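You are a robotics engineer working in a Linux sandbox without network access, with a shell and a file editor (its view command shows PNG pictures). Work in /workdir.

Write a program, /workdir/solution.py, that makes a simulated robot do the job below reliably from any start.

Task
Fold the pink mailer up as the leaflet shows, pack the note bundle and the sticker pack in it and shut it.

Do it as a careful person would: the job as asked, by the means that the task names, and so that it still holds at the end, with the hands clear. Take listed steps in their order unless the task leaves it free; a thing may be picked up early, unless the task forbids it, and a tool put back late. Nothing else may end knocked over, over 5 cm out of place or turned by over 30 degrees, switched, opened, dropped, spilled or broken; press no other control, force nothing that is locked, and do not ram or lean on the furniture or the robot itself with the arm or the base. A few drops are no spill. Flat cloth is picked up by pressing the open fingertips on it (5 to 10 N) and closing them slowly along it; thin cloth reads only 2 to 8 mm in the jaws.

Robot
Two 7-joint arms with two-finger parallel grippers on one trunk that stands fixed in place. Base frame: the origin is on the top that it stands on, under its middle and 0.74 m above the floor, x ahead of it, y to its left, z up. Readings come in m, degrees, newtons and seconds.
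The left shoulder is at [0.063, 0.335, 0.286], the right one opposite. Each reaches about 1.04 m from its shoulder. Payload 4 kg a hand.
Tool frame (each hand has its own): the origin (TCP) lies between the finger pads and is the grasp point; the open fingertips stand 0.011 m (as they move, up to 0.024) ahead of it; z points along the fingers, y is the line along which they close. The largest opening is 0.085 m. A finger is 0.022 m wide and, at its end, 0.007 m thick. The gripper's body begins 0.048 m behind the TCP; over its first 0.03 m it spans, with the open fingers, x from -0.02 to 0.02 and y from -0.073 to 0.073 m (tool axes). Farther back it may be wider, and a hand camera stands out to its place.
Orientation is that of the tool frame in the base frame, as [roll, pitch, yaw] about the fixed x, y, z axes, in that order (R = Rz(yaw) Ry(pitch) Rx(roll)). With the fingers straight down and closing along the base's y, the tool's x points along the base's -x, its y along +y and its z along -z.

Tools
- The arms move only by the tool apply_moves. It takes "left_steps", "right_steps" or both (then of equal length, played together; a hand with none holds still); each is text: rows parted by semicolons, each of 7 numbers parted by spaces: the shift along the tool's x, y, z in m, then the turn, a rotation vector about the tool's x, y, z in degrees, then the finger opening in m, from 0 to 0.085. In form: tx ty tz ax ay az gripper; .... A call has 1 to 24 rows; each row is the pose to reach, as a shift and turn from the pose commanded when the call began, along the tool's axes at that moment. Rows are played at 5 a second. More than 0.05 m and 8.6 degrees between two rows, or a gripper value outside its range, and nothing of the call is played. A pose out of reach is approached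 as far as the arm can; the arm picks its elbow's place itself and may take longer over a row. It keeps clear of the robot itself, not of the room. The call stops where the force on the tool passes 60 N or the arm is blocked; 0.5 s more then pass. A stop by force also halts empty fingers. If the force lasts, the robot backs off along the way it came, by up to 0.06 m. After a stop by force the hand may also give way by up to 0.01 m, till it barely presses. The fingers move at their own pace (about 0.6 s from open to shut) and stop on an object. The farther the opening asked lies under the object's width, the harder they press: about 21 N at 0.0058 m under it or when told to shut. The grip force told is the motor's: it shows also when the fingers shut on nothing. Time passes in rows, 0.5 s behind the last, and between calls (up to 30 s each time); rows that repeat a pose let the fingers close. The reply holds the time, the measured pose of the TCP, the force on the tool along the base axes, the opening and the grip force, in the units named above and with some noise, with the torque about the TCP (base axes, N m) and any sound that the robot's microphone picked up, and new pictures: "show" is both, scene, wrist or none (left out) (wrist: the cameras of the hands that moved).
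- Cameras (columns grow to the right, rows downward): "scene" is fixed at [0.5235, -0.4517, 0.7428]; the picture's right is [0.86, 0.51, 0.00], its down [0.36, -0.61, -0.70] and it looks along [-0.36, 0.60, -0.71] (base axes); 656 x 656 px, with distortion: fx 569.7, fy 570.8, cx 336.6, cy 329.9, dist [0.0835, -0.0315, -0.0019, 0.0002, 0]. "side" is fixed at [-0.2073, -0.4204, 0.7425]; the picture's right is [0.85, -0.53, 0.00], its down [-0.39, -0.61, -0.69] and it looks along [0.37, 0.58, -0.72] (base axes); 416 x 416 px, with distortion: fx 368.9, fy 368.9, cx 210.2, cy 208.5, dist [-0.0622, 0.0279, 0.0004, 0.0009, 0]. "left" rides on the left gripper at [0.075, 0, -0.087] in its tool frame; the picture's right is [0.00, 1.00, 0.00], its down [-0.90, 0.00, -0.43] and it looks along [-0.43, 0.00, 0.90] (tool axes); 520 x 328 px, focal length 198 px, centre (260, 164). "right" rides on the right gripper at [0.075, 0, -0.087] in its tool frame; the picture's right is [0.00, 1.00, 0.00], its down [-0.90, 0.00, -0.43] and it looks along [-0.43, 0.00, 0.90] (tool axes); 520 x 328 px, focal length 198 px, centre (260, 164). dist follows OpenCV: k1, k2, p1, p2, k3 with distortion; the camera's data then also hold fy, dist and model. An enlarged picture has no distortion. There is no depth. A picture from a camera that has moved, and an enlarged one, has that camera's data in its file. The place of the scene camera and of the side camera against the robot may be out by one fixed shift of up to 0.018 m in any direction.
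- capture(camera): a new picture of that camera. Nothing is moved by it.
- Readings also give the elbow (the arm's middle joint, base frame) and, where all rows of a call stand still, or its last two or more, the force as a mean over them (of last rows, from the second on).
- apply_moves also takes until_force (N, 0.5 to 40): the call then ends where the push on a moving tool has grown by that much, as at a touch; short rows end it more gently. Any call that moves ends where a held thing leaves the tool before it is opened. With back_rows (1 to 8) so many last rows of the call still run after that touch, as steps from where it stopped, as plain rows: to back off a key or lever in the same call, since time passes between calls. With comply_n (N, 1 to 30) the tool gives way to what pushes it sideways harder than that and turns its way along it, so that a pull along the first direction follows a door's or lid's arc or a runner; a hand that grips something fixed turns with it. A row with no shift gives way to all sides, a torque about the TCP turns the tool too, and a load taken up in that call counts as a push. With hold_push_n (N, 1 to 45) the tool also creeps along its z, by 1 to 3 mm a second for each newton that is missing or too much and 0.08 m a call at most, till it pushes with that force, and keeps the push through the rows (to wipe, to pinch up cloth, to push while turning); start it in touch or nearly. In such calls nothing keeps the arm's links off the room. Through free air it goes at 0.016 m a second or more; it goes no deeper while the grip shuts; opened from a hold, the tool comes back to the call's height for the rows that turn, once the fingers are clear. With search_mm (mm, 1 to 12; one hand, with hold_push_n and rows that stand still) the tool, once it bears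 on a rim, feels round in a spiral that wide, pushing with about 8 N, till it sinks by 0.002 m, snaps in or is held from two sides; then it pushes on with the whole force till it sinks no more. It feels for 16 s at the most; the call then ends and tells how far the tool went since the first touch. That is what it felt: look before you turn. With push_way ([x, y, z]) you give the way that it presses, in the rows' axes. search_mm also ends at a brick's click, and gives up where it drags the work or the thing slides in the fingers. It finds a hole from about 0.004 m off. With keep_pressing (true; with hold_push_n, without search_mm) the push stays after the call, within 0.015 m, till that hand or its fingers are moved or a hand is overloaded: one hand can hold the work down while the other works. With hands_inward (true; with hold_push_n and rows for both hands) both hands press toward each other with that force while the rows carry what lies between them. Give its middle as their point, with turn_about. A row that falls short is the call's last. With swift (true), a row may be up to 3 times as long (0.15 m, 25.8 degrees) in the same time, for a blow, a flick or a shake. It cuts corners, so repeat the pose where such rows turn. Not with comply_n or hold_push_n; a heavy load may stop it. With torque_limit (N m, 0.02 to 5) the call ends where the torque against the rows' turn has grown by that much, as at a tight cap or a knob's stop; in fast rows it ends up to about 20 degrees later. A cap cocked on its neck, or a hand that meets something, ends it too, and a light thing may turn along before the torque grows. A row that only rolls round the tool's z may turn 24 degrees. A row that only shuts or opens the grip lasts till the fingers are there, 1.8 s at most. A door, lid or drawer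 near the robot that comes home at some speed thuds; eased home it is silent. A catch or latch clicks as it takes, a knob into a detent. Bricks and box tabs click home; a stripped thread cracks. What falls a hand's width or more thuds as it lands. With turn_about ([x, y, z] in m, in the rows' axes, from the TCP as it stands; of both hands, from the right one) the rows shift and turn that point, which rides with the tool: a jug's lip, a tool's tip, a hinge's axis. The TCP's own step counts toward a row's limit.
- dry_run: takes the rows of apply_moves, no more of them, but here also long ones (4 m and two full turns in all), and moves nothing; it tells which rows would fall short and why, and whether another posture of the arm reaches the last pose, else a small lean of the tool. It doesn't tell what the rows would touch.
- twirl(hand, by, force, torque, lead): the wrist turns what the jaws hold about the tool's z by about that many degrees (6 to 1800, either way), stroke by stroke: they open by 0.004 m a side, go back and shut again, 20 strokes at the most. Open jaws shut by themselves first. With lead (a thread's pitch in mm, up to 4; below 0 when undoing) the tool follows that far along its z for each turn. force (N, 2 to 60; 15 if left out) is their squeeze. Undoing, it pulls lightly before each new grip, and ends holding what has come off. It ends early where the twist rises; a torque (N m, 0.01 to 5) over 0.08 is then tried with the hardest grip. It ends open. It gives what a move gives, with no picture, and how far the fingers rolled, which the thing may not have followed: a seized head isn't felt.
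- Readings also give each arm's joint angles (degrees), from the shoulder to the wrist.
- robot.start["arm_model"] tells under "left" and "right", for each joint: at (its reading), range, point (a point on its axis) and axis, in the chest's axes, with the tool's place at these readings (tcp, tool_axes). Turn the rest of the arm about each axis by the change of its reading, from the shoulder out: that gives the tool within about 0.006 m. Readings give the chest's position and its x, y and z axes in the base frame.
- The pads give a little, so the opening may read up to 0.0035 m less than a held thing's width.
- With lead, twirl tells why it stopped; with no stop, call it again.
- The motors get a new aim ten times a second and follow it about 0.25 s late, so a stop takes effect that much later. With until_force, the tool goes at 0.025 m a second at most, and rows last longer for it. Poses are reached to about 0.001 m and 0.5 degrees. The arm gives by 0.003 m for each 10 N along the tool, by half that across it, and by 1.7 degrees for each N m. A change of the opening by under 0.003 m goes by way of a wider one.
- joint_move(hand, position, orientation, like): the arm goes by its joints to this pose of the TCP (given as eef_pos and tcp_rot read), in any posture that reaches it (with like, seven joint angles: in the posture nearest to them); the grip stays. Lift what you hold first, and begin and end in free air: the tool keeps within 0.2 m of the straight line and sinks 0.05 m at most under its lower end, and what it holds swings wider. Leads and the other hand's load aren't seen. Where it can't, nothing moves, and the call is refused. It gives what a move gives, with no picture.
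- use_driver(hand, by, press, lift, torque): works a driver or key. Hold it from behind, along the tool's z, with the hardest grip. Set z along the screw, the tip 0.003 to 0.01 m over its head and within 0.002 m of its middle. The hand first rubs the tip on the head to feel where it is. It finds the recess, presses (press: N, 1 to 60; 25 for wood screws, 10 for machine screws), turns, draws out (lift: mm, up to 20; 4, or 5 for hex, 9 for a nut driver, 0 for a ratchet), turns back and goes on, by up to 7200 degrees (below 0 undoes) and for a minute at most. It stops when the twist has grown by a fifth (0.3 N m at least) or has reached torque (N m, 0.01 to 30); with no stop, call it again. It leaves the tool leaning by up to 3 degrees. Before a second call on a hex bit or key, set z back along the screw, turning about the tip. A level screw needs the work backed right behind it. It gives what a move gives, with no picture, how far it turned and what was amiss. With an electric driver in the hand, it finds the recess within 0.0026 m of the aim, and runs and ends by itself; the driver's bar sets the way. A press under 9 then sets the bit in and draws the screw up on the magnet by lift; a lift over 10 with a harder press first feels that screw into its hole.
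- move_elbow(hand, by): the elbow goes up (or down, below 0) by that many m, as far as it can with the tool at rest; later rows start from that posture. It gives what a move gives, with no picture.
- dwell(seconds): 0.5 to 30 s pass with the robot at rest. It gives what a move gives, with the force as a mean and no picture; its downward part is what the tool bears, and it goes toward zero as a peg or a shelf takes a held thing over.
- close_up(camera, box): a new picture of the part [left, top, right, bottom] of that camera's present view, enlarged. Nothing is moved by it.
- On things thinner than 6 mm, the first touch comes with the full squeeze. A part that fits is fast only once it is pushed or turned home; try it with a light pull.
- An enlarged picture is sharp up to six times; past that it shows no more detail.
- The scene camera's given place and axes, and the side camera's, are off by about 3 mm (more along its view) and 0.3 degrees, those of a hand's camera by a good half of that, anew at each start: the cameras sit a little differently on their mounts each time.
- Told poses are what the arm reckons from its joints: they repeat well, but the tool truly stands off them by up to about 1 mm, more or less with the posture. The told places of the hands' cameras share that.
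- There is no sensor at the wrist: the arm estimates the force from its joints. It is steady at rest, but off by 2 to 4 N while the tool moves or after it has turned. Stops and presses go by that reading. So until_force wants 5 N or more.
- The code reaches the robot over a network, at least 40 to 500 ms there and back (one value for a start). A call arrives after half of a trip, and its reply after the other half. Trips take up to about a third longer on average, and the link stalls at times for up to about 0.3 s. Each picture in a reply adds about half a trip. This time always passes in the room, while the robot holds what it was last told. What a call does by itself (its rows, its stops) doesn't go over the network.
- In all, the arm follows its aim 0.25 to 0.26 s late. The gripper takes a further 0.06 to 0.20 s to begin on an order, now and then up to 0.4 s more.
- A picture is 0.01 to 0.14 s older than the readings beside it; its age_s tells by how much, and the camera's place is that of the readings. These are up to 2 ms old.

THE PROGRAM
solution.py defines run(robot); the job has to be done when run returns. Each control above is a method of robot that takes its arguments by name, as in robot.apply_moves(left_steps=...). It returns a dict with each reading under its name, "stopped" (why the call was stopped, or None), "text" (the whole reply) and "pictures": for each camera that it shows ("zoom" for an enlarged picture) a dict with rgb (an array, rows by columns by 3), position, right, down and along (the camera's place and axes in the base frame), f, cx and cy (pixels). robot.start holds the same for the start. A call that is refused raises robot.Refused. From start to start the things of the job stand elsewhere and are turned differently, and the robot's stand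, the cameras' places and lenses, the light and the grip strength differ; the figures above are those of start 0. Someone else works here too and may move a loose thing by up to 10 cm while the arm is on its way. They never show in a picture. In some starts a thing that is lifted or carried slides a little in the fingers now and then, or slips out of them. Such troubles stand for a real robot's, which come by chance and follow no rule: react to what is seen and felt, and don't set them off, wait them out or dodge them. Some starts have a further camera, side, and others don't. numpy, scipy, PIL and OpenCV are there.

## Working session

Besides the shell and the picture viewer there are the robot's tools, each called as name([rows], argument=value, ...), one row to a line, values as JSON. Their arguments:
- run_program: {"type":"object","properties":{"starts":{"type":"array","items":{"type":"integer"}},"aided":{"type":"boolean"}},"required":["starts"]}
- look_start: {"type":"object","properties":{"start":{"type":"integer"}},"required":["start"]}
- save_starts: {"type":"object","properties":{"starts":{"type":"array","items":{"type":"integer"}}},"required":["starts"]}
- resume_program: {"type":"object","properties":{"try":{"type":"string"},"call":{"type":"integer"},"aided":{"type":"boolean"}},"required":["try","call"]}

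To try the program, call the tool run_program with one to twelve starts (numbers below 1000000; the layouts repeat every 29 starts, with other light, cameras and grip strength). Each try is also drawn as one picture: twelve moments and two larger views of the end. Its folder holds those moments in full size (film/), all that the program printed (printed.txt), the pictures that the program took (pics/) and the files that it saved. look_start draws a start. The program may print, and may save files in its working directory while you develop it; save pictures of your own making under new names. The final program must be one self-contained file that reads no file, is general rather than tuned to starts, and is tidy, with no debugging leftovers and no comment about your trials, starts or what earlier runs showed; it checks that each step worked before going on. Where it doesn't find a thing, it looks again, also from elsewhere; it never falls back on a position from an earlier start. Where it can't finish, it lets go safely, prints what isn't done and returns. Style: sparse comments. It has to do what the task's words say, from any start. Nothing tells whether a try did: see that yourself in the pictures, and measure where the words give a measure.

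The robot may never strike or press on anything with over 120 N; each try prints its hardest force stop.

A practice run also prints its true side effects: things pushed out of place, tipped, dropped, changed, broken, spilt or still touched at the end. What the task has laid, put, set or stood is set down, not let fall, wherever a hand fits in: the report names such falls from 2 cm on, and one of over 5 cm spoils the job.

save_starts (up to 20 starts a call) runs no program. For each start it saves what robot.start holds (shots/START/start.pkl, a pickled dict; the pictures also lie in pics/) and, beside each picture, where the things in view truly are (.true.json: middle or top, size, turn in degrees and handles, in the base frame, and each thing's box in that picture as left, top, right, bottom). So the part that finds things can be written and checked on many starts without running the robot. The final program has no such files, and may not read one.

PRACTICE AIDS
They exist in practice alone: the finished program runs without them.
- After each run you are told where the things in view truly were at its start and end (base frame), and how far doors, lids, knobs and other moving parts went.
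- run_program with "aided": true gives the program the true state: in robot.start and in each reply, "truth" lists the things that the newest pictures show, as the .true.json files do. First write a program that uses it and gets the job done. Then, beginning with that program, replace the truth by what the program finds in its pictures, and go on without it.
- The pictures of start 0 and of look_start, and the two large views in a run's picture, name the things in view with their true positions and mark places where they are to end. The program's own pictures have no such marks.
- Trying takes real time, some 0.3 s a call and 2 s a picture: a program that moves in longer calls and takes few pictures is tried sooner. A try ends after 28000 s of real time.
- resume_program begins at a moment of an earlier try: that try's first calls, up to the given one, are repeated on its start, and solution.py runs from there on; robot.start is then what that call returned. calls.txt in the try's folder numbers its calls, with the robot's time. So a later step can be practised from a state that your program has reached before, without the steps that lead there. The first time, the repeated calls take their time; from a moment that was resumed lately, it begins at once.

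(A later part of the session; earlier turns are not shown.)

```bash
cd /workdir && ls runs/084_start208 runs/084_start208/film; cat runs/084_start208/printed.txt; ls runs/084_start208/pics | tail -40 | tr '\n' ' '; cat src/30_card.py; sed -n 1,60p src/60_paths.py | head -0; grep -n "def item_grip" -A14 src/60_paths.py
```

```text
runs/084_start208:
calls.txt
film
film.png
pics
printed.txt
solution.py

runs/084_start208/film:
00_0s.png
01_48s.png
02_127s.png
03_172s.png
04_265s.png
05_351s.png
06_459s.png
07_498s.png
08_554s.png
09_622s.png
10_738s.png
11_780s.png
While trying to move the sticker pack out of the way: a move was stopped: stopped in row 8 (right hand): the held thing left the tool; the commanded pose is now the measured one.
While trying to pack the note bundle: a move was stopped: stopped in row 10 (left hand): the held thing left the tool; the commanded pose is now the measured one.
While trying to pack the sticker pack: it met something on the way down.
While trying to pack the sticker pack: it met something on the way down.
While trying to pack the sticker pack: it met something on the way down.
While trying to pack the sticker pack: it met something on the way down.
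While trying to pack the sticker pack: it met something on the way down.
While trying to pack the sticker pack: it met something on the way down.
Stopped: could not pack the sticker pack. Not done: pack the sticker pack; lower the lid with its wings inside; tuck in the flap.
332_right.json 332_right.png 333_scene.json 333_scene.png 336_left.json 336_left.png 337_right.json 337_right.png 338_scene.json 338_scene.png 349_left.json 349_left.png 350_right.json 350_right.png 351_scene.json 351_scene.png 354_left.json 354_left.png 355_right.json 355_right.png 356_scene.json 356_scene.png 367_left.json 367_left.png 368_right.json 368_right.png 369_scene.json 369_scene.png 372_left.json 372_left.png 373_right.json 373_right.png 374_scene.json 374_scene.png 386_left.json 386_left.png 387_right.json 387_right.png 388_scene.json 388_scene.png # ---------------------------------------------------------------- the mailer
# Its frame: x along the front wall, y toward the lid, mm. A side is +1 or -1, the sign of x.

THICK = 1.6
SIDES = ((-1, 'left'), (1, 'right'))


class Panel(NamedTuple):
    parent: object
    outward: tuple
    hinge: float
    outline: np.ndarray


def _panels():
    def both(half):
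        return np.array(half + [(-x, y) for x, y in reversed(half)], float)

    notch = [(10 * cos(a), -112.3 + 10 * sin(a)) for a in (0, 35, 70)]
    corner = [(53 + 20 * cos(a), 253.5 + 20 * sin(a)) for a in (0, 30, 60, 90)]
    panels = {
        'base': Panel(None, (0, 0), 0, both([(85.7, -56), (85.7, 56)])),
        'front': Panel('base', (0, -1), 56, both([(83.5, -56), (83.5, -112.3)] + notch)),
        'back': Panel('base', (0, 1), 56, both([(83.5, 56), (83.5, 112.9)])),
        'lid': Panel('back', (0, 1), 112.9, both([(77.5, 112.9), (77.5, 222.4)])),
        'flap': Panel('lid', (0, 1), 222.4, both([(73.3, 222.4)] + corner))}
    ear = np.array([(83.5, 57), (131, 57), (135, 61), (135, 95.5), (110, 109.3), (83.5, 111.3)])
    wing = np.array([(77.5, 114), (90, 117), (100, 123), (110, 134), (126, 161), (126, 199), (77.5, 217)])
    for s in (1, -1):
        def across(half):
            return both([(y, x) for x, y in half])[:, ::-1] * [s, 1]

        panels['front ear', s] = Panel('front', (s, 0), 83.5, ear * [s, -1])
        panels['back ear', s] = Panel('back', (s, 0), 83.5, ear * [s, 1])
        panels['wing', s] = Panel('lid', (s, 0), 77.5, wing * [s, 1])
        panels['outer', s] = Panel('base', (s, 0), 85.7, across([(85.7, 56.3), (142.8, 56.3)]))
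        panels['rim', s] = Panel(('outer', s), (s, 0), 142.8, across([(142.8, 54), (147.6, 54)]))
        panels['inner', s] = Panel(('rim', s), (s, 0), 147.6, across([(147.6, 53.5), (203.2, 50.5)]))
    return panels


PANELS = _panels()


def placements(angles):
    """For each panel, the turn and shift that take it from the flat blank to where these crease angles put it."""
    placed = {'base': (np.eye(3), Z * THICK / 2)}
    for name, panel in PANELS.items():
        if panel.parent:
            out = np.array([*panel.outward, 0.0])
            turn = rot([out[1], -out[0], 0], angles.get(name, 0.0))
            R, t = placed[panel.parent]
            placed[name] = (R @ turn, t + R @ (out - turn @ out) * panel.hinge)
    return placed


def on_panel(placement, points):
    R, t = placement
    return np.asarray(points, float) @ R[:, :2].T + t


def beads(corners, step):
    """Points along the sides of a polygon."""
    return np.vstack([np.linspace(a, b, int(np.linalg.norm(b - a) / step) + 1, endpoint=False)
                      for a, b in zip(corners, np.roll(corners, -1, 0))])


def _dots(outline, step=12.0):
    low, high = outline.min(0), outline.max(0)
    grid = product(np.arange(low[0] + step, high[0], step), np.arange(low[1] + step, high[1], step))
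    inside = [p for p in grid if cv2.pointPolygonTest(outline.astype(np.float32), p, False) > 0]
    return np.vstack([beads(outline, step)] + inside)


DOTS = {name: _dots(panel.outline) for name, panel in PANELS.items()}
BEADS = {name: beads(panel.outline, 5) for name, panel in PANELS.items()}


def card_faces(frame, angles):
    turn, shift = rot(Z, frame.yaw).T * MM, frame.at((0, 0, 0))
    return [on_panel(placement, BEADS[name]) @ turn + shift for name, placement in placements(angles).items()]


def card_balls(frame, angles, names=PANELS):
    placed = placements(angles)
    return balls_at(frame.at(np.vstack([on_panel(placed[name], DOTS[name]) for name in names])), 0.001)


ITEMS = {'note bundle': (86, 49), 'sticker pack': (60, 44)}
ITEM_HEIGHT = 17
BAND = (27, 49)


def item_balls(name, place):
    x, y = np.array(ITEMS[name]) / 2 - 7
    return balls_at(place.at([(*p, ITEM_HEIGHT / 2) for p in product(np.linspace(-x, x, 5), (-y, 0, y))]), 0.009)


def block_faces(size, place):
    """The top, the two long sides and the two ends."""
    low = np.array([(1, 1, 0), (-1, 1, 0), (-1, -1, 0), (1, -1, 0)]) * (*size, 0) / 2
    top = low + Z * ITEM_HEIGHT
    sides = [(low[i - 1], low[i], top[i], top[i - 1]) for i in (1, 3, 0, 2)]
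    return [place.at(beads(np.array(face), 4)) for face in [top] + sides]


163:def item_grip(place, width, along, across, floor=0):
164-    """Fingers at two sides of an item, with the wrist leaning along and across them."""
165-    z = floor + 3 + PAD * abs(sin(along)) + max(1.5, width / 2 * abs(sin(across)))
166-    return place.pose((0, 0, z), 0, (along, across), width)
167-
168-
169-def wing_grip(frame, side, gape, wing, width, lean=None):
170-    """Fingers astride a wing from above; gape is the lid's angle from shut."""
171-    R, t = placements({'back': WALL_REST, 'lid': 180 - WALL_REST - gape, ('wing', side): wing})['wing', side]
172-    tip = on_panel((R, t), (side * (77.5 + 29), 112.9 + 71)) + Y * max(0, gape - 82) / 4
173-    return frame.pose(tip, 90 - side * (90 + wing), (0, gape - 90 if lean is None else lean), width)
174-
175-
176-def rim_hold(frame):
177-    return frame.pose((92, 0, 58), 0, (6, -12))
```

```bash
cd /workdir && cat src/40_arms.py src/dev.py; cat tmp/mkres.py; cat tmp/t19.py
```

```text
# ---------------------------------------------------------------- moving the arms

def mirrored(x, y, z, azimuth):
    return {hand: TABLE.pose((x, y * s, z), azimuth * s, width=85) for hand, s in SIGN.items()}


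REST = mirrored(280, 150, 210, 90)
AWAY = mirrored(330, 320, 240, 60)
FAR = mirrored(270, 520, 260, 40)
SURVEY = [mirrored(310, 190, 300, 10), mirrored(310, 190, 300, 110)]
LOAD = chain((-0.03, 0, 0.01), (0.03, 0, 0.01), 0.024, 4)


def blend(a, b, f):
    turn = Rotation.from_matrix(a.R.T @ b.R).as_rotvec()
    return Pose(a.p + f * (b.p - a.p), a.R @ Rotation.from_rotvec(f * turn).as_matrix(),
                a.width + f * (b.width - a.width))


def rows_between(a, b, step=0.045):
    turn = np.degrees(np.arccos(np.clip((np.trace(a.R.T @ b.R) - 1) / 2, -1, 1)))
    return max(np.linalg.norm(b.p - a.p) / step, turn / 8.2)


def swing(hand, a, b, roll, height, bulge, straight):
    """Rows that lift the fingertips to a height, go straight or round the shoulder and come down on b."""
    ends = []
    for pose, joint in ((a, roll), (b, posture(hand, b)[1])):
        azimuth, lean = azimuth_and_lean(pose.R)
        w = pose.p - WRIST * pose.R[:, 2] - SHOULDER[hand]
        unwound = heading(w) - SIGN[hand] * joint
        ends.append([heading(w), np.hypot(*w[:2]), max(height, pose.tip[2]), unwound + wrap(azimuth - unwound),
                     *lean, pose.width, 180 * len(ends)])
    way = [a]
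    for bearing, radius, level, azimuth, lx, ly, width, phase in np.linspace(*ends, 25):
        R = upright(azimuth, (lx, ly))
        wrist = SHOULDER[hand] + (radius + bulge * sin(phase)) * np.array([cos(bearing), sin(bearing), 0])
        on_line = a.p + (b.p - a.p) * phase / 180 + X * bulge * sin(phase)
        pose = Pose(on_line if straight else wrist + WRIST * R[:, 2], R, width)
        way.append(pose.shifted(Z * (level - pose.tip[2])))
    way.append(b)
    cost = np.cumsum([0] + [rows_between(p, q) + 1e-9 for p, q in zip(way, way[1:])])
    marks = np.interp(np.linspace(0, cost[-1], int(cost[-1] * 1.02) + 2)[1:], cost, np.arange(len(way)))
    return [blend(way[int(m)], way[min(int(m) + 1, len(way) - 1)], m % 1) for m in marks]


def lack_of_room(gaps):
    """By how much a way comes nearer to something than 2 cm, or than its own ends are."""
    nearing = np.array(gaps)[gaps < np.maximum.accumulate(gaps) - 0.002]
    return np.clip(min(gaps[0], gaps[-1]) - 0.002, -0.008, 0.02) - nearing.min(initial=gaps[-1])


class Arms:
    def __init__(self, robot):
        self.robot = robot
        self.reading = robot.start
        self.aim = {hand: self.measured(hand) for hand in HANDS}
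        self.laden = None
        self.anchored = set()
        self.clicks = 0

    def measured(self, hand):
        R = Rotation.from_euler('xyz', self.reading[hand + '_tcp_rot'], degrees=True).as_matrix()
        return Pose(np.array(self.reading[hand + '_eef_pos']), R, min(max(self.reading[hand + '_width'], 0), 0.085))

    def resync(self, hands):
        for hand in hands:
            self.aim[hand] = self.measured(hand)._replace(width=self.aim[hand].width)

    def _play(self, rows, **options):
        for hand, poses in rows.items():
            p, R, _ = self.aim[hand]
            options[hand + '_steps'] = '; '.join(' '.join('%.5f' % v for v in (
                *R.T @ (pose.p - p), *Rotation.from_matrix(R.T @ pose.R).as_rotvec(degrees=True),
                np.clip(pose.width, 0, 0.085))) for pose in poses)
        try:
            self.reading = self.robot.apply_moves(**options)
        except self.robot.Refused as refusal:
            raise Trouble('a move was refused: %s' % refusal)
        stop = self.reading['stopped']
        done = len(next(iter(rows.values())))
        if stop:
            told = re.search(r'in row (\d+)', self.reading['text'])
            done = min(done, int(told.group(1))) if told else done
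        for hand, poses in rows.items():
            self.aim[hand] = poses[done - 1]
        self.anchored -= set(rows)
        if stop:
            self.resync(set(HANDS) - self.anchored)
        self.clicks += self.reading['text'].partition('heard:')[2].partition('\n')[0].count('click')
        return done, stop

    def _rows(self, paths, step):
        rows = {hand: [self.aim[hand]] for hand in paths}
        for i in range(max(map(len, paths.values()))):
            legs = {hand: (rows[hand][-1], path[min(i, len(path) - 1)]) for hand, path in paths.items()}
            count = max(int(rows_between(a, b, step * MM) - 1e-6) + 1 for a, b in legs.values())
            for hand, (a, b) in legs.items():
                rows[hand] += [blend(a, b, (k + 1) / count) for k in range(count)]
        return {hand: poses[1:] for hand, poses in rows.items()}

    def move(self, paths, step=45, hold=0, **options):
        """Lead the hands through their poses together, by step mm a row; tells whether a touch ended it."""
        rows = self._rows({hand: [path] if isinstance(path, Pose) else path for hand, path in paths.items()}, step)
        rows = {hand: poses + poses[-1:] * hold for hand, poses in rows.items()}
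        stops = 0
        while any(rows.values()):
            still = {hand: [pose] for hand, pose in self.aim.items() if hand not in self.anchored}
            done, stop = self._play({hand: poses[:24] for hand, poses in rows.items()}, **options)
            if stop and 'left the tool' in str(stop) and stops < 8 and not self.laden:
                # Card that springs off a pad stops the call and slackens both hands.
                stops += 1
                rows = self._rows({**still, **{hand: poses[done - 1:] for hand, poses in rows.items()}}, step)
            elif stop and 'until_force' in options:
                return True
            elif stop:
                raise Trouble('a move was stopped: %s' % stop)
            else:
                self._check_reach(rows)
                rows = {hand: poses[done:] for hand, poses in rows.items()}
        return False

    def _check_reach(self, hands):
        text = self.reading['text']
        self.resync(hand for hand in hands if hand + ' hand out of reach' in text)
        shortfalls = re.findall(r'short by ([\d.]+) m and ([\d.]+) deg', text)
        if any(float(length) > 0.007 or float(turn) > 4 for length, turn in shortfalls):
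            raise OutOfReach('a hand fell short of its place')

    def grip(self, widths, hold=1):
        self.move({hand: self.aim[hand].opened(mm) for hand, mm in widths.items()}, hold=hold)

    def wait(self, seconds):
        self.reading = self.robot.dwell(seconds=seconds)

    def anchor(self, hand, newtons):
        """Keep a hand pressing down till it is next moved, also when the other one is stopped."""
        aim = self.aim[hand]
        self._play({hand: [aim] * 3}, hold_push_n=newtons, push_way=(aim.R.T @ -Z).tolist(), keep_pressing=True)
        self.anchored = {hand}

    def route(self, hand, start, goal, obstacles, floor, laden=False):
        """The first swing that keeps clear, or else the clearest one, with its lack of room."""
        roll = self.reading[hand + '_joint angles'][6] if start is self.aim[hand] else posture(hand, start)[1]
        routes = []
        laden = laden or hand == self.laden
        load = LOAD if laden else LOAD[:0]
        for height, bulge in product((0.0, 0.07, 0.12, 0.18, 0.25), (0, 0.05, 0.1, 0.15) if laden else (0, 0.1)):
            rows = swing(hand, start, goal, roll, max(height, floor), bulge, laden)
            balls = [np.vstack([moving_balls(hand, pose), carried(load, pose)]) for pose in [start] + rows]
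            balls = [b for ends in zip(balls, balls[1:]) for b in np.linspace(*ends, 4, endpoint=False)] + balls[-1:]
            lack = max(lack_of_room([gap(b, group) for b in balls]) for group in obstacles)
            routes.append((max(lack, -MM * min(posture(hand, pose)[2] for pose in rows), 0), rows))
            if routes[-1][0] == 0:
                break
        return min(routes, key=lambda route: route[0])

    def _plans(self, goals, obstacles, floor):
        """Ways to the goals, each with its lack of room: together, in turn, or with one hand stepping aside first."""
        def in_turn(*legs):
            at, lack, moves = dict(self.aim), 0.0, []
            for hand, goal in legs:
                other = arm_balls(OTHER[hand], at[OTHER[hand]])
                route = self.route(hand, at[hand], goal, obstacles + [other], floor)
                at[hand], lack = goal, max(lack, route[0])
                moves.append({hand: route[1]})
            return lack, moves

        if len(goals) == 2:
            lacks, ways = zip(*(self.route(hand, self.aim[hand], goals[hand], obstacles, floor) for hand in HANDS))
            spare = [max(map(len, ways)) - len(way) for way in ways]
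            for waits in ((0, 0), spare, (spare[0] + 6, 0), (0, spare[1] + 6)):
                left, right = ([self.aim[hand]] * (wait + 1) + way for hand, wait, way in zip(HANDS, waits, ways))
                gaps = [gap(arm_balls('left', left[:i + 1][-1]), arm_balls('right', right[:i + 1][-1]))
                        for i in range(max(len(left), len(right)))]
                yield max(*lacks, lack_of_room(gaps)), [{'left': left[1:], 'right': right[1:]}]
        for order in permutations(goals.items()):
            yield in_turn(*order)
        ends = {**self.aim, **goals}
        for hand in HANDS:
            yield in_turn((hand, AWAY[hand]), (OTHER[hand], ends[OTHER[hand]]), (hand, ends[hand]))
        for out, back in product(permutations(AWAY.items()), permutations(ends.items())):
            yield in_turn(*out, *back)

    def travel(self, goals, obstacles, floor):
        self.resync(goals)
        best = (np.inf, [])
        for plan in self._plans(goals, [FIXTURES] + obstacles, floor):
            best = min(best, plan, key=lambda p: p[0] + 0.001 * len(p[1]))
            if best[0] <= 0.003:
                break
        if best[0] > 0.008:
            raise OutOfReach('there is no clear way for the hands')
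        for paths in best[1]:
            self.move(paths)
        self.resync(goals)
        for hand in goals:
            self._right_elbow(hand)

    def _right_elbow(self, hand):
        """The elbow drifts sideways as the arm moves; bring it back on top, where the plans expect it."""
        first, second, third, *rest = self.reading[hand + '_joint angles']
        with suppress(self.robot.Refused):
            if abs(third) > 12 and self.aim[hand].tip[2] > 0.19:
                self.reading = self.robot.joint_move(
                    hand=hand, position=self.reading[hand + '_eef_pos'], orientation=self.reading[hand + '_tcp_rot'],
                    like=[float(wrap(first - third)), second * cos(third), 0, *rest])
            elif (sag := posture(hand, self.aim[hand])[0][2] - self.reading[hand + '_elbow'][2]) > 0.015:
                self.reading = self.robot.move_elbow(hand=hand, by=float(sag))
        self.resync([hand])


np.set_printoptions(precision=4,suppress=True,linewidth=200)
import pickle
N0=0; FINE=0
CAMERA_AT = np.array([0.075, 0.0, -0.087])
CAMERA_AXES = np.array([[0, 1, 0], [-0.902, 0, -0.431], [-0.431, 0, 0.902]]).T
Arms.force=lambda s,h: np.array(s.reading[h+'_wrist_force'])
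LOG=open('log.txt','w')
def log(*a):
    print(*a,file=LOG); LOG.flush()
_print=print
def print(*a,file=None):
    _print(*a,file=LOG)
NAMES={'front wall':'front','back wall':'back','lid':'lid','tuck flap':'flap'}
for _s,_w in ((1,'right'),(-1,'left')):
    for _a,_b in (('front ear','front ear'),('back ear','back ear'),('lid wing','wing'),('outer wall','outer'),('wall top','rim'),('inner wall','inner')): NAMES[_w+' '+_a]=(_b,_s)
def short(k): return k if isinstance(k,str) else ''.join(w[0] for w in k[0].split())+'-+'[k[1]>0]
class Spy:
    def __init__(s,robot):
        s.r=robot; s.last=s.start=robot.start; s.Refused=robot.Refused; s.T={}; s.pics={}; s.n=0; s.cams=dict(robot.start.get('pictures') or {}); s.note(robot.start)
    def note(s,r):
        s.now={t['name'].replace('pink mailer ',''):t for t in r.get('truth',[])}; s.T.update(s.now); return r
    def __getattr__(s,k):
        def f(**kw):
            r=s.note(getattr(s.r,k)(**kw)); s.n+=1
            if k in('joint_move','move_elbow'): log('   >>',s.n,k,kw['hand'],np.round(kw.get('by',0),3),'J3 %.0f->%.0f'%(s.last[kw['hand']+'_joint angles'][2],r[kw['hand']+'_joint angles'][2]),r['stopped'] or '')
            if 'left_joint angles' in r: s.last=r
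            if k=='capture': s.pics.update(r['pictures'])
            if k=='apply_moves':
                extra=[l for l in r['text'].split('\n') if l and not l.startswith(('left_','right_','chest','time_s','left joints allow','right joints allow','stops so far'))]
                if extra: log('   >>',s.n,extra)
            return r
        return f
    def frame(s):
        t=s.T['pink mailer']; f=Frame(*t['centre'][:2],t['yaw']); ang=s.angles(); pl=placements(ang); A=[(0,0)]; B=[t['centre'][:2]]
        for n,t in s.now.items():
            if n in NAMES and 'ear' not in n and 'wing' not in n:
                p=PANELS[NAMES[n]]
                if p.parent=='base' or abs(pl[p.parent][0][2,2]-1)<1e-3 and t['pivot'][2]<0.004: A.append(np.array(p.outward)*p.hinge*MM); B.append(t['pivot'][:2])
        if len(A)<3: return f
        A=np.array(A)@[1,1j]; B=np.array(B)@[1,1j]; r=((B-B.mean())*np.conj(A-A.mean())).sum(); r/=abs(r); c=B.mean()-r*A.mean()
        return Frame(c.real,c.imag,np.degrees(np.angle(r)))
    def items(s): return {k:Frame(*s.T[k]['centre'][:2],s.T[k]['yaw']) for k in ITEMS if k in s.T}
    def angles(s): return {NAMES[n]:t['now'] for n,t in s.T.items() if n in NAMES}
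class DevJob(Job):
    def __init__(s,robot):
        s.spy=Spy(robot); super().__init__(s.spy); s.cam='scene'
    def zoom(s,cam,at,size):
        if cam in HANDS:
            p,R,_=s.arms.measured(cam); A=R@CAMERA_AXES; c=dict(position=p+R@CAMERA_AT,right=A[:,0],down=A[:,1],along=A[:,2],f=197.8,cx=260,cy=164); W,H=520,328
        else:
            if cam not in s.spy.cams: s.spy.cams[cam]=s.spy.capture(camera=cam)['pictures'][cam]
            c=s.spy.cams[cam]; H,W=c['rgb'].shape[:2]
        d=np.array(at)-c['position']; z=d@c['along']; u=c['f']*(d@c['right'])/z+c['cx']; v=c['f']*(d@c['down'])/z+c['cy']; r=c['f']*size/z
        s.spy.close_up(camera=cam,box=[int(max(0,u-r)),int(max(0,v-r)),int(min(W,u+r)),int(min(H,v+r))])
    def truth(s):
        s.frame=s.spy.frame(); s.angles={k:v for k,v in s.spy.angles().items() if abs(v)>3}; s.items=s.spy.items()
        for side in (1,-1):
            if s.angle(('outer',side))>80: s.locked.update(side_wall(side))
        for k,p in list(s.items.items()):
            q=s.frame.local((p.x,p.y,0))
            if abs(q[0])<80 and abs(q[1])<50: s.packed[k]=Frame(*q[:2],p.yaw-s.frame.yaw); del s.items[k]
    def views(s):
        s.spy.pics={}; V=super().views(); s.call=s.spy.n+N0-3
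        rec=dict(tag='/'.join(f.function for f in __import__('inspect').stack(0)[1:5]),call=s.call,frame=s.frame and tuple(s.frame),angles=dict(s.angles),unsure=dict(s.before),locked=set(s.locked),handled=s.handled,packed=list(s.packed),mounts=s.mounts,items={k:tuple(v) for k,v in s.items.items()},hands={h:tuple(s.arms.measured(h)) for h in HANDS},pics={k:dict(c,rgb=cv2.imencode('.png',c['rgb'])[1]) for k,c in s.spy.pics.items()})
        if s.spy.T: rec.update(T=dict(s.spy.T),tframe=tuple(s.spy.frame()),tangles=s.spy.angles(),titems={k:tuple(v) for k,v in s.spy.items().items()})
        pickle.dump(rec,open('look%03d.pkl'%s.call,'wb')); return V
    def track(s,V,**k):
        b=dict(s.before); ok=super().track(V,**k); sp=support(V,mailer_model(s.frame,s.angles))
        if not s.spy.T:
            log(s.call,'SEE',ok,np.round(s.frame,3),'%.2f'%sp,*['%s=%.0f'%(short(n),s.angle(n)) for n in b],s.missing()); return ok
        T=s.spy.angles(); t=s.spy.frame(); TI=s.spy.items()
        E=lambda f,t,m=360: np.r_[t.local((f.x,f.y,0))[:2],(f.yaw-t.yaw+m/2)%m-m/2]
        I=' '.join(k[0]+('in' if k in s.packed else str(E(s.items[k],TI[k],180).round().astype(int)) if k in s.items else 'LOST')+('(tilt%s)'%s.spy.T[k]['tilt'] if s.spy.T.get(k,{}).get('tilt',0)>3 else '') for k in ITEMS)
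        log(s.call,'SEE' if ok else 'UNSEEN','(%.0f %.0f %.0f)'%(t.x*1e3,t.y*1e3,t.yaw),E(s.frame,t).round(1),'%.2f'%sp,*['%s%s=%.0f(%.0f)'%('*'*(n in b),short(n),s.angle(n),T[n]) for n in T if abs(s.angle(n)-T[n])>(20 if 'ear' in n[0] else 7) or n in b and n in('lid','flap')],I if I!=getattr(s,'lastI',0) else ''); s.lastI=I
        return ok
    def attempt(s,what,*a):
        log('==',what,'t%.0f'%s.arms.reading['time_s']); super().attempt(what,*a)
    def check(s,tag,pic=0,at=(0,30,60),size=0.17):
        if not s.spy.T: return
        if pic: s.zoom(s.cam if pic==1 else pic,s.spy.frame().at(at),size)
        f=s.spy.frame(); a=s.arms; HIDE=lambda n,t: abs(t.get('now',0))<1.5 or (abs(t['now']-90)<6.5 and any(w in n for w in ('ear','outer','inner','wall top'))); m=s.spy.T['pink mailer']
        log(s.spy.n+N0,tag,'t%.0f'%a.reading['time_s'],*[f"{h[0]}{np.round(f.local(a.measured(h).tip)).astype(int)} F{np.round(a.force(h)@rot(Z,f.yaw)).astype(int)} w{a.reading[h+'_width']*1000:.1f}"+(' J3=%.0f'%j3 if abs(j3:=a.reading[h+'_joint angles'][2])>20 else '') for h in HANDS],'(%.0f %.0f %.1f z%.0f t%s)'%(f.x*1000,f.y*1000,f.yaw,m['centre'][2]*1000,m['tilt']),' '.join(('%s=%.1f' if FINE else '%s=%.0f')%(short(NAMES.get(n,n)),t['now']) for n,t in sorted(s.spy.now.items()) if not HIDE(n,t)))
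    def joints(s): log('   J',*[np.round(s.arms.reading[h+'_joint angles']).astype(int) for h in HANDS])
    def travel(s,goals,*a,**k):
        super().travel(goals,*a,**k)
def run(robot):
    import traceback
    try: main(DevJob(robot))
    except Exception: log(traceback.format_exc()[-900:])
def A(j,s=1,tag=''):
    a=j.spy.angles(); f=j.spy.frame(); h=HANDS[s<0]; m=j.arms.measured(h)
    log(j.spy.n+N0,tag,f.local(m.tip).round().astype(int),'w%.0f'%(m.width*1e3),'g%.0f'%j.arms.reading[h+'_finger_force'],(j.arms.force(h)@rot(Z,f.yaw)).round().astype(int),' '.join('%s=%.0f'%(short(k),a[k]) for k in ['front','back']+[(n,s) for n in ('front ear','back ear','outer','rim','inner')]),'(%.1f %.1f %.1f)'%(f.x*1e3,f.y*1e3,f.yaw))
def B(j,h,keys,tag=''):
    a=j.spy.angles(); f=j.spy.frame(); m=j.arms.measured(h)
    log(j.spy.n+N0,tag,f.local(m.tip).round(1),(j.arms.force(h)@rot(Z,f.yaw)).round().astype(int),' '.join('%s=%.0f'%(short(k),a[k]) for k in keys),'(%.1f %.1f %.1f)'%(f.x*1e3,f.y*1e3,f.yaw))
def resume(j):
    for c in ('left','right','scene'): j.spy.capture(camera=c)
    j.truth()
def TAB(j,s=1,tag=''):
    a=j.spy.angles(); f=j.spy.frame(); h=HANDS[s<0]; m=j.arms.measured(h); t=on_panel(placements(a)['inner',s],(s*203.2,0))
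    log(j.spy.n+N0,tag,f.local(m.tip).round(1),'w%.1f'%(m.width*1e3),(j.arms.force(h)@rot(Z,f.yaw)).round().astype(int),' '.join('%s=%.1f'%(short(k),a.get(k,-1)) for k in ['front','back']+[(n,s) for n in ('front ear','back ear','outer','rim','inner')]),'tab %.1f %.2f'%(abs(t[0]),t[2]),'(%.1f %.1f %.1f)'%(f.x*1e3,f.y*1e3,f.yaw))
# mkres.py run_startS CALL -> exp/r.py : goes on with vision from the look at CALL (resume at that call)
exec(open('/workdir/tmp/vd.py').read())
import zlib,base64
run,c=sys.argv[1],int(sys.argv[2]); R=[rec(f) for f in sorted(glob.glob(f'/workdir/runs/{run}/look*.pkl'))[:2]]
K=Tracker(); K.discover(views_of(R[0])+views_of(R[1])); r=rec(f'/workdir/runs/{run}/look{c:03d}.pkl')
S=dict(bare=K.bare,clutter=K.clutter,mounts=r['mounts'],frame=r['frame'],angles=r['angles'],before=r['unsure'],locked=r['locked'],items=r['items'],handled=r['handled'])
open('/workdir/exp/r.py','w').write(f'''N0={c}
import zlib,base64
def main(j):
    S=pickle.loads(zlib.decompress(base64.b64decode({base64.b64encode(zlib.compress(pickle.dumps(S)))!r})))
    j.__dict__.update(S); j.frame=Frame(*j.frame); j.items={{k:Frame(*v) for k,v in j.items.items()}}
    for s in (1,-1):
        if j.angle(('outer',s))>80: j.clicks[s]=[2]
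    j.spy.capture(camera='left'); j.inspect(); j.note_locks()
    try: j.work(); log('DONE')
    except Stuck as e: j.let_go(); log('Stuck',e)
    j.check('end')
''')
exec(open('/workdir/tmp/vd.py').read())
ERECT={'front':90,'back':90,'lid':-31,'flap':20,**side_wall(1),**side_wall(-1)}
frame,items,bare,clutter=pickle.load(open('disc19.pkl','rb'))
for name,q in (('note bundle',Frame(0.09,-0.283,101)),('note bundle',Frame(0.125,-0.33,90)),('sticker pack',Frame(0.12,0.33,90)),('sticker pack',Frame(0.06,0.26,10)),('note bundle',Frame(0.22,-0.125,0)),('note bundle',Frame(0.1,0.0,90)),('note bundle',Frame(0.16,-0.43,0)),('note bundle',Frame(0.36,-0.2,90)),('sticker pack',Frame(0.06,0.41,10)),('sticker pack',Frame(0.315,0.02,90))):
    j=Job(Fake(19)); j.check=lambda *a:0; j.arms._right_elbow=lambda h:0; j.travel(REST,0.2); j.bare=bare; j.clutter=clutter; j.items={name:q}
    j.frame=WORK_SPOT; j.angles=dict(ERECT); j.locked=set(ERECT); print(name[0],*q,end=': ')
    def mv(name,g,c): print('GRASP',g.hand,c,'fix %.0f'%(1e3*gap(hand_balls(g.pick.opened(g.width+20)),fixtures(0.047,16))),end=' '); j.items.clear()
    j.move_item=mv; c0=globals().setdefault('c0',choose_slide)
    def choose_slide(*a):
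        h,t,s=c0(*a); print('slide',h,s[:2],azimuth_and_lean(t.R)[1].round(),det(h,[t,t.shifted(s)]),end=' '); return h,t,s
    try:
        for _ in range(3):
            if j.items: j.pack(name); j.travel(REST,0.08)
    except Trouble as e: print(e,end='')
    print()
```

View /workdir/runs/084_start208/film.png

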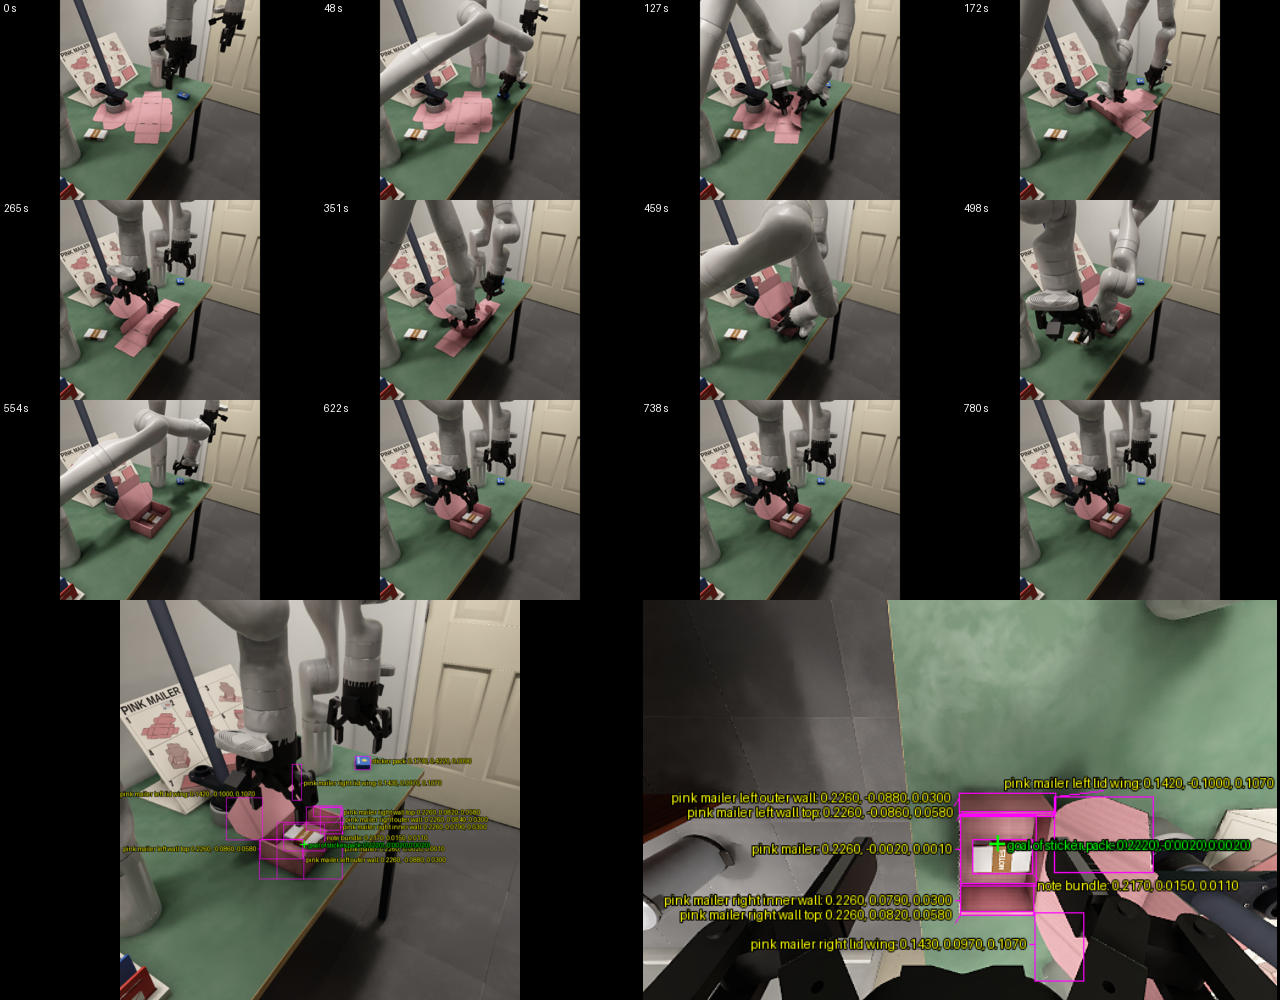

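View /workdir/runs/084_start200/film.png

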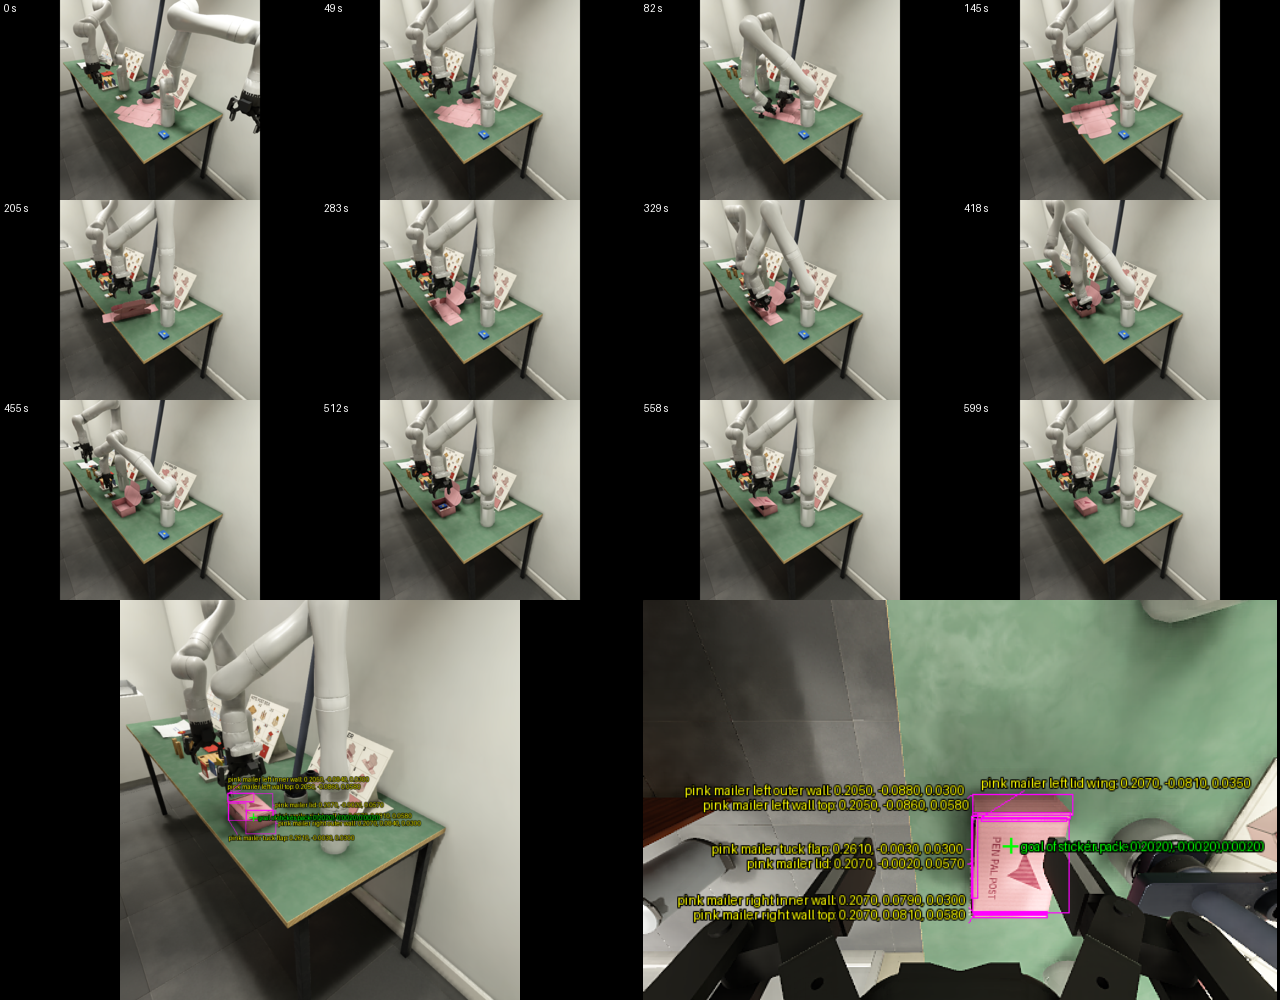

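```bash
cd /workdir && for f in runs/0[5-8]*/log.txt runs/084*/printed.txt; do grep -H -E 'While trying to (pack|move the)' $f | sed -E 's/runs\///; s/While trying to //; s/; the commanded.*//; s/a move was stopped: //' | cut -c1-170 | uniq; done | grep -v 'it has moved' | tail -50; ls -d runs/0[6-8]* | wc -l; cat runs/084*/printed.txt | cut -c1-150 | sort | uniq -c | sort -rn | head -20
```

```text
050_start51/log.txt:pack the sticker pack: stopped in row 12 (right hand): the held thing left the tool
058_start66/log.txt:pack the sticker pack: the mailer has moved.
062_start74/log.txt:pack the sticker pack: stopped in row 15 (left hand): the held thing left the tool
062_start78/log.txt:move the sticker pack out of the way: it is not in the fingers.
067_start85/log.txt:pack the note bundle: it is not in the fingers.
084_start208/printed.txt:move the sticker pack out of the way: stopped in row 8 (right hand): the held thing left the tool
084_start208/printed.txt:pack the note bundle: stopped in row 10 (left hand): the held thing left the tool
084_start208/printed.txt:pack the sticker pack: it met something on the way down.
70
      9 The mailer is folded, packed and shut.
      6 While trying to pack the sticker pack: it met something on the way down.
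      1 While trying to raise the back wall: a move was stopped: stopped in row 8 (right hand): the force on the tool passed its limit at 60 N (the readings a
      1 While trying to pack the note bundle: a move was stopped: stopped in row 10 (left hand): the held thing left the tool; the commanded pose is now the m
      1 While trying to move the sticker pack out of the way: a move was stopped: stopped in row 8 (right hand): the held thing left the tool; the commanded p
      1 Stopped: could not pack the sticker pack. Not done: pack the sticker pack; lower the lid with its wings inside; tuck in the flap.
```

```bash
cd /workdir && cat src/10_math.py | sed -n 1,131p; cat src/20_body.py; cat tmp/t11.py; cat tmp/vd.py; cat tmp/fake.py | head -60
```

```text
"""Fold the pink mailer, pack the note bundle and the sticker pack in it and shut it."""
import re
from contextlib import suppress
from copy import copy
from functools import partial
from itertools import permutations, product
from typing import NamedTuple

import cv2
import numpy as np
from scipy.spatial.distance import cdist
from scipy.spatial.transform import Rotation

HANDS = ('left', 'right')
OTHER = {'left': 'right', 'right': 'left'}
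SIGN = {'left': 1, 'right': -1}
X, Y, Z = np.eye(3)
MM = 0.001


class Trouble(Exception):
    """An attempt at a step went wrong."""


class OutOfReach(Trouble):
    """A hand cannot get to where it is wanted."""


class Stuck(Exception):
    """The job cannot go on."""


def unit(v):
    v = np.asarray(v, float)
    return v / np.linalg.norm(v)


def cos(deg):
    return np.cos(np.radians(deg))


def sin(deg):
    return np.sin(np.radians(deg))


def wrap(deg):
    return (np.asarray(deg) + 180) % 360 - 180


def heading(v):
    return float(np.degrees(np.arctan2(v[1], v[0])))


def rot(axis, deg):
    x, y, z = unit(axis)
    k = np.array([[0, -z, y], [z, 0, -x], [-y, x, 0]])
    return np.eye(3) + sin(deg) * k + (1 - cos(deg)) * k @ k


def upright(azimuth, lean=(0, 0)):
    """Tool axes with the fingers down, the camera toward azimuth and the wrist leaning by so many degrees in x, y."""
    c, s = cos(azimuth), sin(azimuth)
    R = np.array([[c, s, 0], [s, -c, 0], [0, 0, -1.0]])
    angle = np.hypot(*lean)
    return rot([-lean[1], lean[0], 0], angle) @ R if angle > 1e-6 else R


def azimuth_and_lean(R):
    up = -R[:, 2]
    lean = up[:2] / (np.hypot(*up[:2]) + 1e-12) * np.degrees(np.arccos(np.clip(up[2], -1, 1)))
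    return -heading(upright(0, lean).T @ R[:, 0]), lean


def tip_ahead(width):
    """How far the fingertips stand ahead of the TCP at this opening."""
    return float(np.sqrt(0.0571 ** 2 - (width / 2 - 0.0053) ** 2) - 0.0326)


class Pose(NamedTuple):
    p: np.ndarray
    R: np.ndarray
    width: float

    @property
    def tip(self):
        return self.p + self.R[:, 2] * tip_ahead(self.width)

    def shifted(self, by):
        return self._replace(p=self.p + by)

    def raised(self, mm):
        return self.shifted(Z * mm * MM)

    def backed(self, mm):
        return self.shifted(-self.R[:, 2] * mm * MM)

    def opened(self, mm):
        return self._replace(width=mm * MM)

    def pressing(self, newtons):
        """The aim at which the arm's give makes it press straight down with this force."""
        return self.shifted(self.R @ (np.array([0.15, 0.15, 0.3]) * MM * (self.R.T @ -Z) * newtons))


class Frame(NamedTuple):
    """A place on the table. Points in it are given in mm."""
    x: float
    y: float
    yaw: float

    def at(self, points):
        return np.asarray(points, float) * MM @ rot(Z, self.yaw).T + [self.x, self.y, 0]

    def local(self, points):
        return (np.asarray(points) - [self.x, self.y, 0]) @ rot(Z, self.yaw) / MM

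    def within(self, x, y, yaw):
        return Frame(*self.at((x, y, 0))[:2], self.yaw + yaw)

    def offset(self, other, radius=150):
        """How far, in mm, points at this radius may lie from their places in the other frame."""
        return np.hypot(self.x - other.x, self.y - other.y) / MM + radius * np.radians(abs(wrap(self.yaw - other.yaw)))

    def pose(self, tip, azimuth, lean=(0, 0), width=0):
        R = rot(Z, self.yaw) @ upright(azimuth, lean)
        return Pose(self.at(tip) - R[:, 2] * tip_ahead(width * MM), R, width * MM)


TABLE = Frame(0, 0, 0)


# ---------------------------------------------------------------- the robot's body

UPPER_ARM, FOREARM, WRIST = 0.4208, 0.3143, 0.3095
SHOULDER = {hand: np.array([0.06, 0.33 * SIGN[hand], 0.2857]) for hand in HANDS}
HAND_BALLS = MM * np.array([
    [0, 20, -72, 22], [0, -20, -72, 22], [0, 0, -125, 42], [0, 0, -165, 46], [0, 0, -210, 46], [0, 0, -260, 48],
    [0, 0, -310, 60], [-40, 0, -95, 20], [-40, 0, -112, 20], [81, 0, -100, 23], [52, 0, -110, 14],
    [58, 27, -154, 25], [58, -27, -154, 25], [58, 0, -154, 25]])


def balls_at(points, radius):
    return np.c_[points, np.full(len(points), radius)]


def chain(a, b, radius, count):
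    return balls_at(np.linspace(a, b, count), radius)


POST = np.vstack([chain([0, 0, 0.02], [0, 0, 0.06], 0.052, 3), chain([0, 0, 0.12], [-0.16, 0, 0.6], 0.025, 16)]
                 + [chain([-0.08, y, 0.108], [0.058, y, 0.108], 0.019, 8) for y in (-0.017, 0.017)])


def posture(hand, pose):
    """The elbow's place, the last joint's angle and the margin (degrees) left to the elbow's and wrist's limits."""
    w = pose.p - WRIST * pose.R[:, 2] - SHOULDER[hand]
    d = np.clip(np.linalg.norm(w), 0.15, UPPER_ARM + FOREARM - 0.001)
    n = unit(w)
    along = (UPPER_ARM ** 2 - FOREARM ** 2 + d * d) / (2 * d)
    elbow = along * n + np.sqrt(UPPER_ARM ** 2 - along ** 2) * unit(Z - n * n[2] + 1e-9)
    fore = unit(n * d - elbow)
    bend = np.degrees(np.arccos(fore @ elbow / UPPER_ARM))
    flex = np.degrees(np.arccos(np.clip(fore @ pose.R[:, 2], -1, 1)))
    roll = SIGN[hand] * -heading(pose.R.T @ fore)
    return elbow + SHOULDER[hand], roll, min(144 - bend, bend - 25, 115 - flex, flex - 12)


def carried(balls, pose):
    return np.c_[balls[:, :3] @ pose.R.T + pose.p, balls[:, 3]]


def hand_balls(pose):
    half, tip = pose.width / 2, tip_ahead(pose.width)
    pivot = np.array([0, half + 0.018, tip - 0.053, 0.015])
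    knuckle = np.array([0, 0.046 + 0.2 * half, -0.062 - 0.35 * half, 0.019])
    finger = np.array([[0, half + 0.001, tip - 0.011, 0.011], [0, half + 0.002, tip - 0.029, 0.012],
                       pivot, (pivot + knuckle) / 2, knuckle])
    return carried(np.vstack([finger, finger * [1, -1, 1, 1], HAND_BALLS]), pose)


def moving_balls(hand, pose):
    return np.vstack([hand_balls(pose), chain(pose.p - WRIST * pose.R[:, 2], posture(hand, pose)[0], 0.055, 7)])


def fixtures(pedestal_radius, count):
    return np.vstack([POST] + [chain(top * [1, 1, 0], top, pedestal_radius, count) for top in SHOULDER.values()])


def arm_balls(hand, pose):
    return np.vstack([moving_balls(hand, pose), chain(SHOULDER[hand], posture(hand, pose)[0], 0.065, 8)])


FIXTURES = fixtures(0.062, 9)


def gap(a, b):
    if not len(a) or not len(b):
        return 1.0
    return float((cdist(a[:, :3], b[:, :3]) - a[:, 3:] - b[:, 3]).min())


def comfort(hand, path):
    """Above 0 where a hand can follow these poses clear of its limits and the robot; 1 is ample."""
    _, rolls, margins = zip(*(posture(hand, pose) for pose in path))
    rolls = np.degrees(np.unwrap(np.radians(rolls)))
    room = min(gap(hand_balls(pose), FIXTURES) for pose in path)
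    return min(min(margins) / 8, (168 - np.abs(rolls).max()) / 25, (room - 0.004) / 0.025, 1.0)


def sprawl(path):
    """How far the hand strays low down beyond the cleared part of the table, where other things may stand."""
    balls = np.vstack([hand_balls(pose) for pose in path])
    x, y, z, r = balls[balls[:, 2] - balls[:, 3] < 0.27].T
    return float(np.max([x + r - 0.40 - 0.3 * z, -0.07 - x + r, np.abs(y) + r - 0.39 - 2 * np.maximum(z - r - 0.13, 0)],
                        initial=0.0))


exec(open('/workdir/tmp/vd.py').read())
for run in sorted(glob.glob('/workdir/runs/'+sys.argv[1]+'*')):
    o=[]
    for f in sorted(glob.glob(run+'/look*.pkl')):
        r=pickle.load(open(f,'rb'))
        if 'T' not in r: continue
        if len(r['packed'])==2 or r['handled'] and len(r['packed'])==1:
            t=Frame(*r['tframe']); s=[]
            for k,v in r['titems'].items():
                q=t.local((*v[:2],0)); s.append('%s%.0f'%(k[0],q[1])+('*' if r['T'][k].get('tilt') else ''))
            o.append((r['call'],' '.join(s)))
    print(run.split('t')[-1],*['%d %s |'%x for x in o[2:]])
# dataset helpers for offline vision
exec(open('/workdir/tmp/fake.py').read())
np.set_printoptions(precision=2,suppress=True,linewidth=200)
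def rec(f):
    r=pickle.load(open(f,'rb'))
    for c in r['pics'].values(): c['rgb']=cv2.imdecode(c['rgb'],1)
    r['hands']={h:Pose(*v) for h,v in r['hands'].items()}; return r
def recs(run): return [rec(f) for f in sorted(glob.glob(f'/workdir/runs/{run}/look*.pkl'))]
RUNS=sorted({f.split('/')[-2] for f in glob.glob('/workdir/runs/*/look001.pkl')})
def shot(n):
    r=Fake(n); T=things(n); F=lambda t:(*t['centre'][:2],t['yaw'])
    return dict(pics={k:v for k,v in r.start['pictures'].items() if k!='side'},hands=r.pose,tframe=F(T['pink mailer']),tangles={},titems={k:F(T[k]) for k in ITEMS if k in T})
def short(k): return k if isinstance(k,str) else ''.join(w[0] for w in k[0].split())+'-+'[k[1]>0]
def views_of(r,mounts=None):
    body=np.vstack([fixtures(0.045,16)]+[arm_balls(h,r['hands'][h]) for h in HANDS])
    return [View(c,p,body,(mounts or {}).get(c,np.zeros(6))) for c,p in r['pics'].items()]
def err(f,t,sym=360):
    t=Frame(*t); return np.r_[t.local((f.x,f.y,0))[:2],(f.yaw-t.yaw+sym/2)%sym-sym/2]
def draw(r,v,faces,size=640,colour='pink',reach=3):
    p=r['pics'][v.camera]; im=p['rgb']
    if 'dist' in p: im=cv2.undistort(im,np.vstack([np.c_[np.diag(v.focal),v.centre],Z]),np.array(p['dist']))
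    im=im[:,:,::-1].copy(); im[~v.clear]=im[~v.clear]*0.7+np.array([60,20,0])
    px,sc=v.project(np.vstack(faces)); q=px[sc>0].clip(0,v.shape[::-1]); c=(q.min(0)+q.max(0))/2; k=size/((q.max(0)-q.min(0)).max()+30)
    out=cv2.warpAffine(im,np.c_[np.eye(2)*k,size/2-k*c],(size,size),flags=cv2.INTER_CUBIC)
    f,n,t=v.edges(faces,colour,reach); T=lambda a:tuple(np.round((a-c)*k+size/2).astype(int).tolist())
    for a in px[sc>0]: cv2.circle(out,T(a),1,(255,0,0),-1)
    for a in t: cv2.circle(out,T(a),1,(0,255,255),-1)
    return out
def calib(R):
    V=views_of(R[0])+views_of(R[1]); H=[v for v in V if v.camera!='scene']; m,f=find_mailer(H,{},range(-180,180,5)); f=fit_mailer(H,f,{},{},1)[0]; return calibrate(V,f)
# kinematic stand-in for the robot, to check planning code offline
import glob,os,sys,pickle,json,time
os.chdir('/workdir/tmp')
for f in sorted(glob.glob('/workdir/src/[0-8]*.py')): exec(compile(open(f).read(),f,'exec'))
def things(n):
    T={}
    for f in glob.glob(f'/workdir/shots/{n}/pics/*.true.json'):
        for t in json.load(open(f))['things']: T[t['name']]=t
    return T
class Fake:
    class Refused(Exception): pass
    def __init__(s,n):
        s.start=pickle.load(open(f'/workdir/shots/{n}/start.pkl','rb')); s.t=0; s.pose=Arms(s).aim; s.reset()
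    def reset(s): s.m=dict(margin=99,j7=0,fix=1,hands=1,sprawl=0,low=1)
    def apply_moves(s,**kw):
        rows={}
        for h in HANDS:
            if h+'_steps' in kw:
                p,R,_=s.pose[h]; A=np.array([[float(v) for v in r.split()] for r in kw[h+'_steps'].split(';')]); assert len(A)<=24
                rows[h]=[Pose(p+R@a[:3],R@Rotation.from_rotvec(a[3:6],degrees=True).as_matrix(),a[6]) for a in A]
        for i in range(len(A)):
            for h in rows:
                assert rows_between(s.pose[h],rows[h][i],0.048)<1.04
                s.pose[h]=q=rows[h][i]; _,r,m=posture(h,q); M=s.m
                M['margin']=min(M['margin'],m); M['fix']=min(M['fix'],gap(hand_balls(q),FIXTURES)); M['sprawl']=max(M['sprawl'],sprawl([q]))
                if s.t>8: M['j7']=max(M['j7'],abs(r))
            s.m['hands']=min(s.m['hands'],gap(arm_balls('left',s.pose['left']),arm_balls('right',s.pose['right'])))
        s.t+=len(A)*0.2+0.7
        r=dict(stopped=None,text='',time_s=s.t)
        for h in HANDS:
            q=s.pose[h]; r.update({h+'_eef_pos':q.p,h+'_tcp_rot':Rotation.from_matrix(q.R).as_euler('xyz',degrees=True),h+'_width':q.width,h+'_wrist_force':[0,0,0],h+'_joint angles':[0]*6+[posture(h,q)[1]]})
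        s.last=r; return r
    def dwell(s,seconds): return s.last
    def report(s,tag):
        M=s.m; o='%s t%.0f m%.0f j%.0f f%.0f h%.0f s%.0f |'%(tag,s.t,M['margin'],M['j7'],M['fix']*1e3,M['hands']*1e3,M['sprawl']*1e3); s.reset(); return o
def det(h,path):
    o=[]
    for p in path:
        e,r,m=posture(h,p); w=p.p-WRIST*p.R[:,2]; fore=unit(w-e); o.append((np.degrees(np.arccos(fore@unit(e-SHOULDER[h]))),np.degrees(np.arccos(fore@p.R[:,2])),abs(r),gap(hand_balls(p),FIXTURES)*1e3))
    o=np.array(o); return 'bend<%.0f flex %.0f..%.0f roll<%.0f room %.0f'%(o[:,0].max(),o[:,1].min(),o[:,1].max(),o[:,2].max(),o[:,3].min())
```

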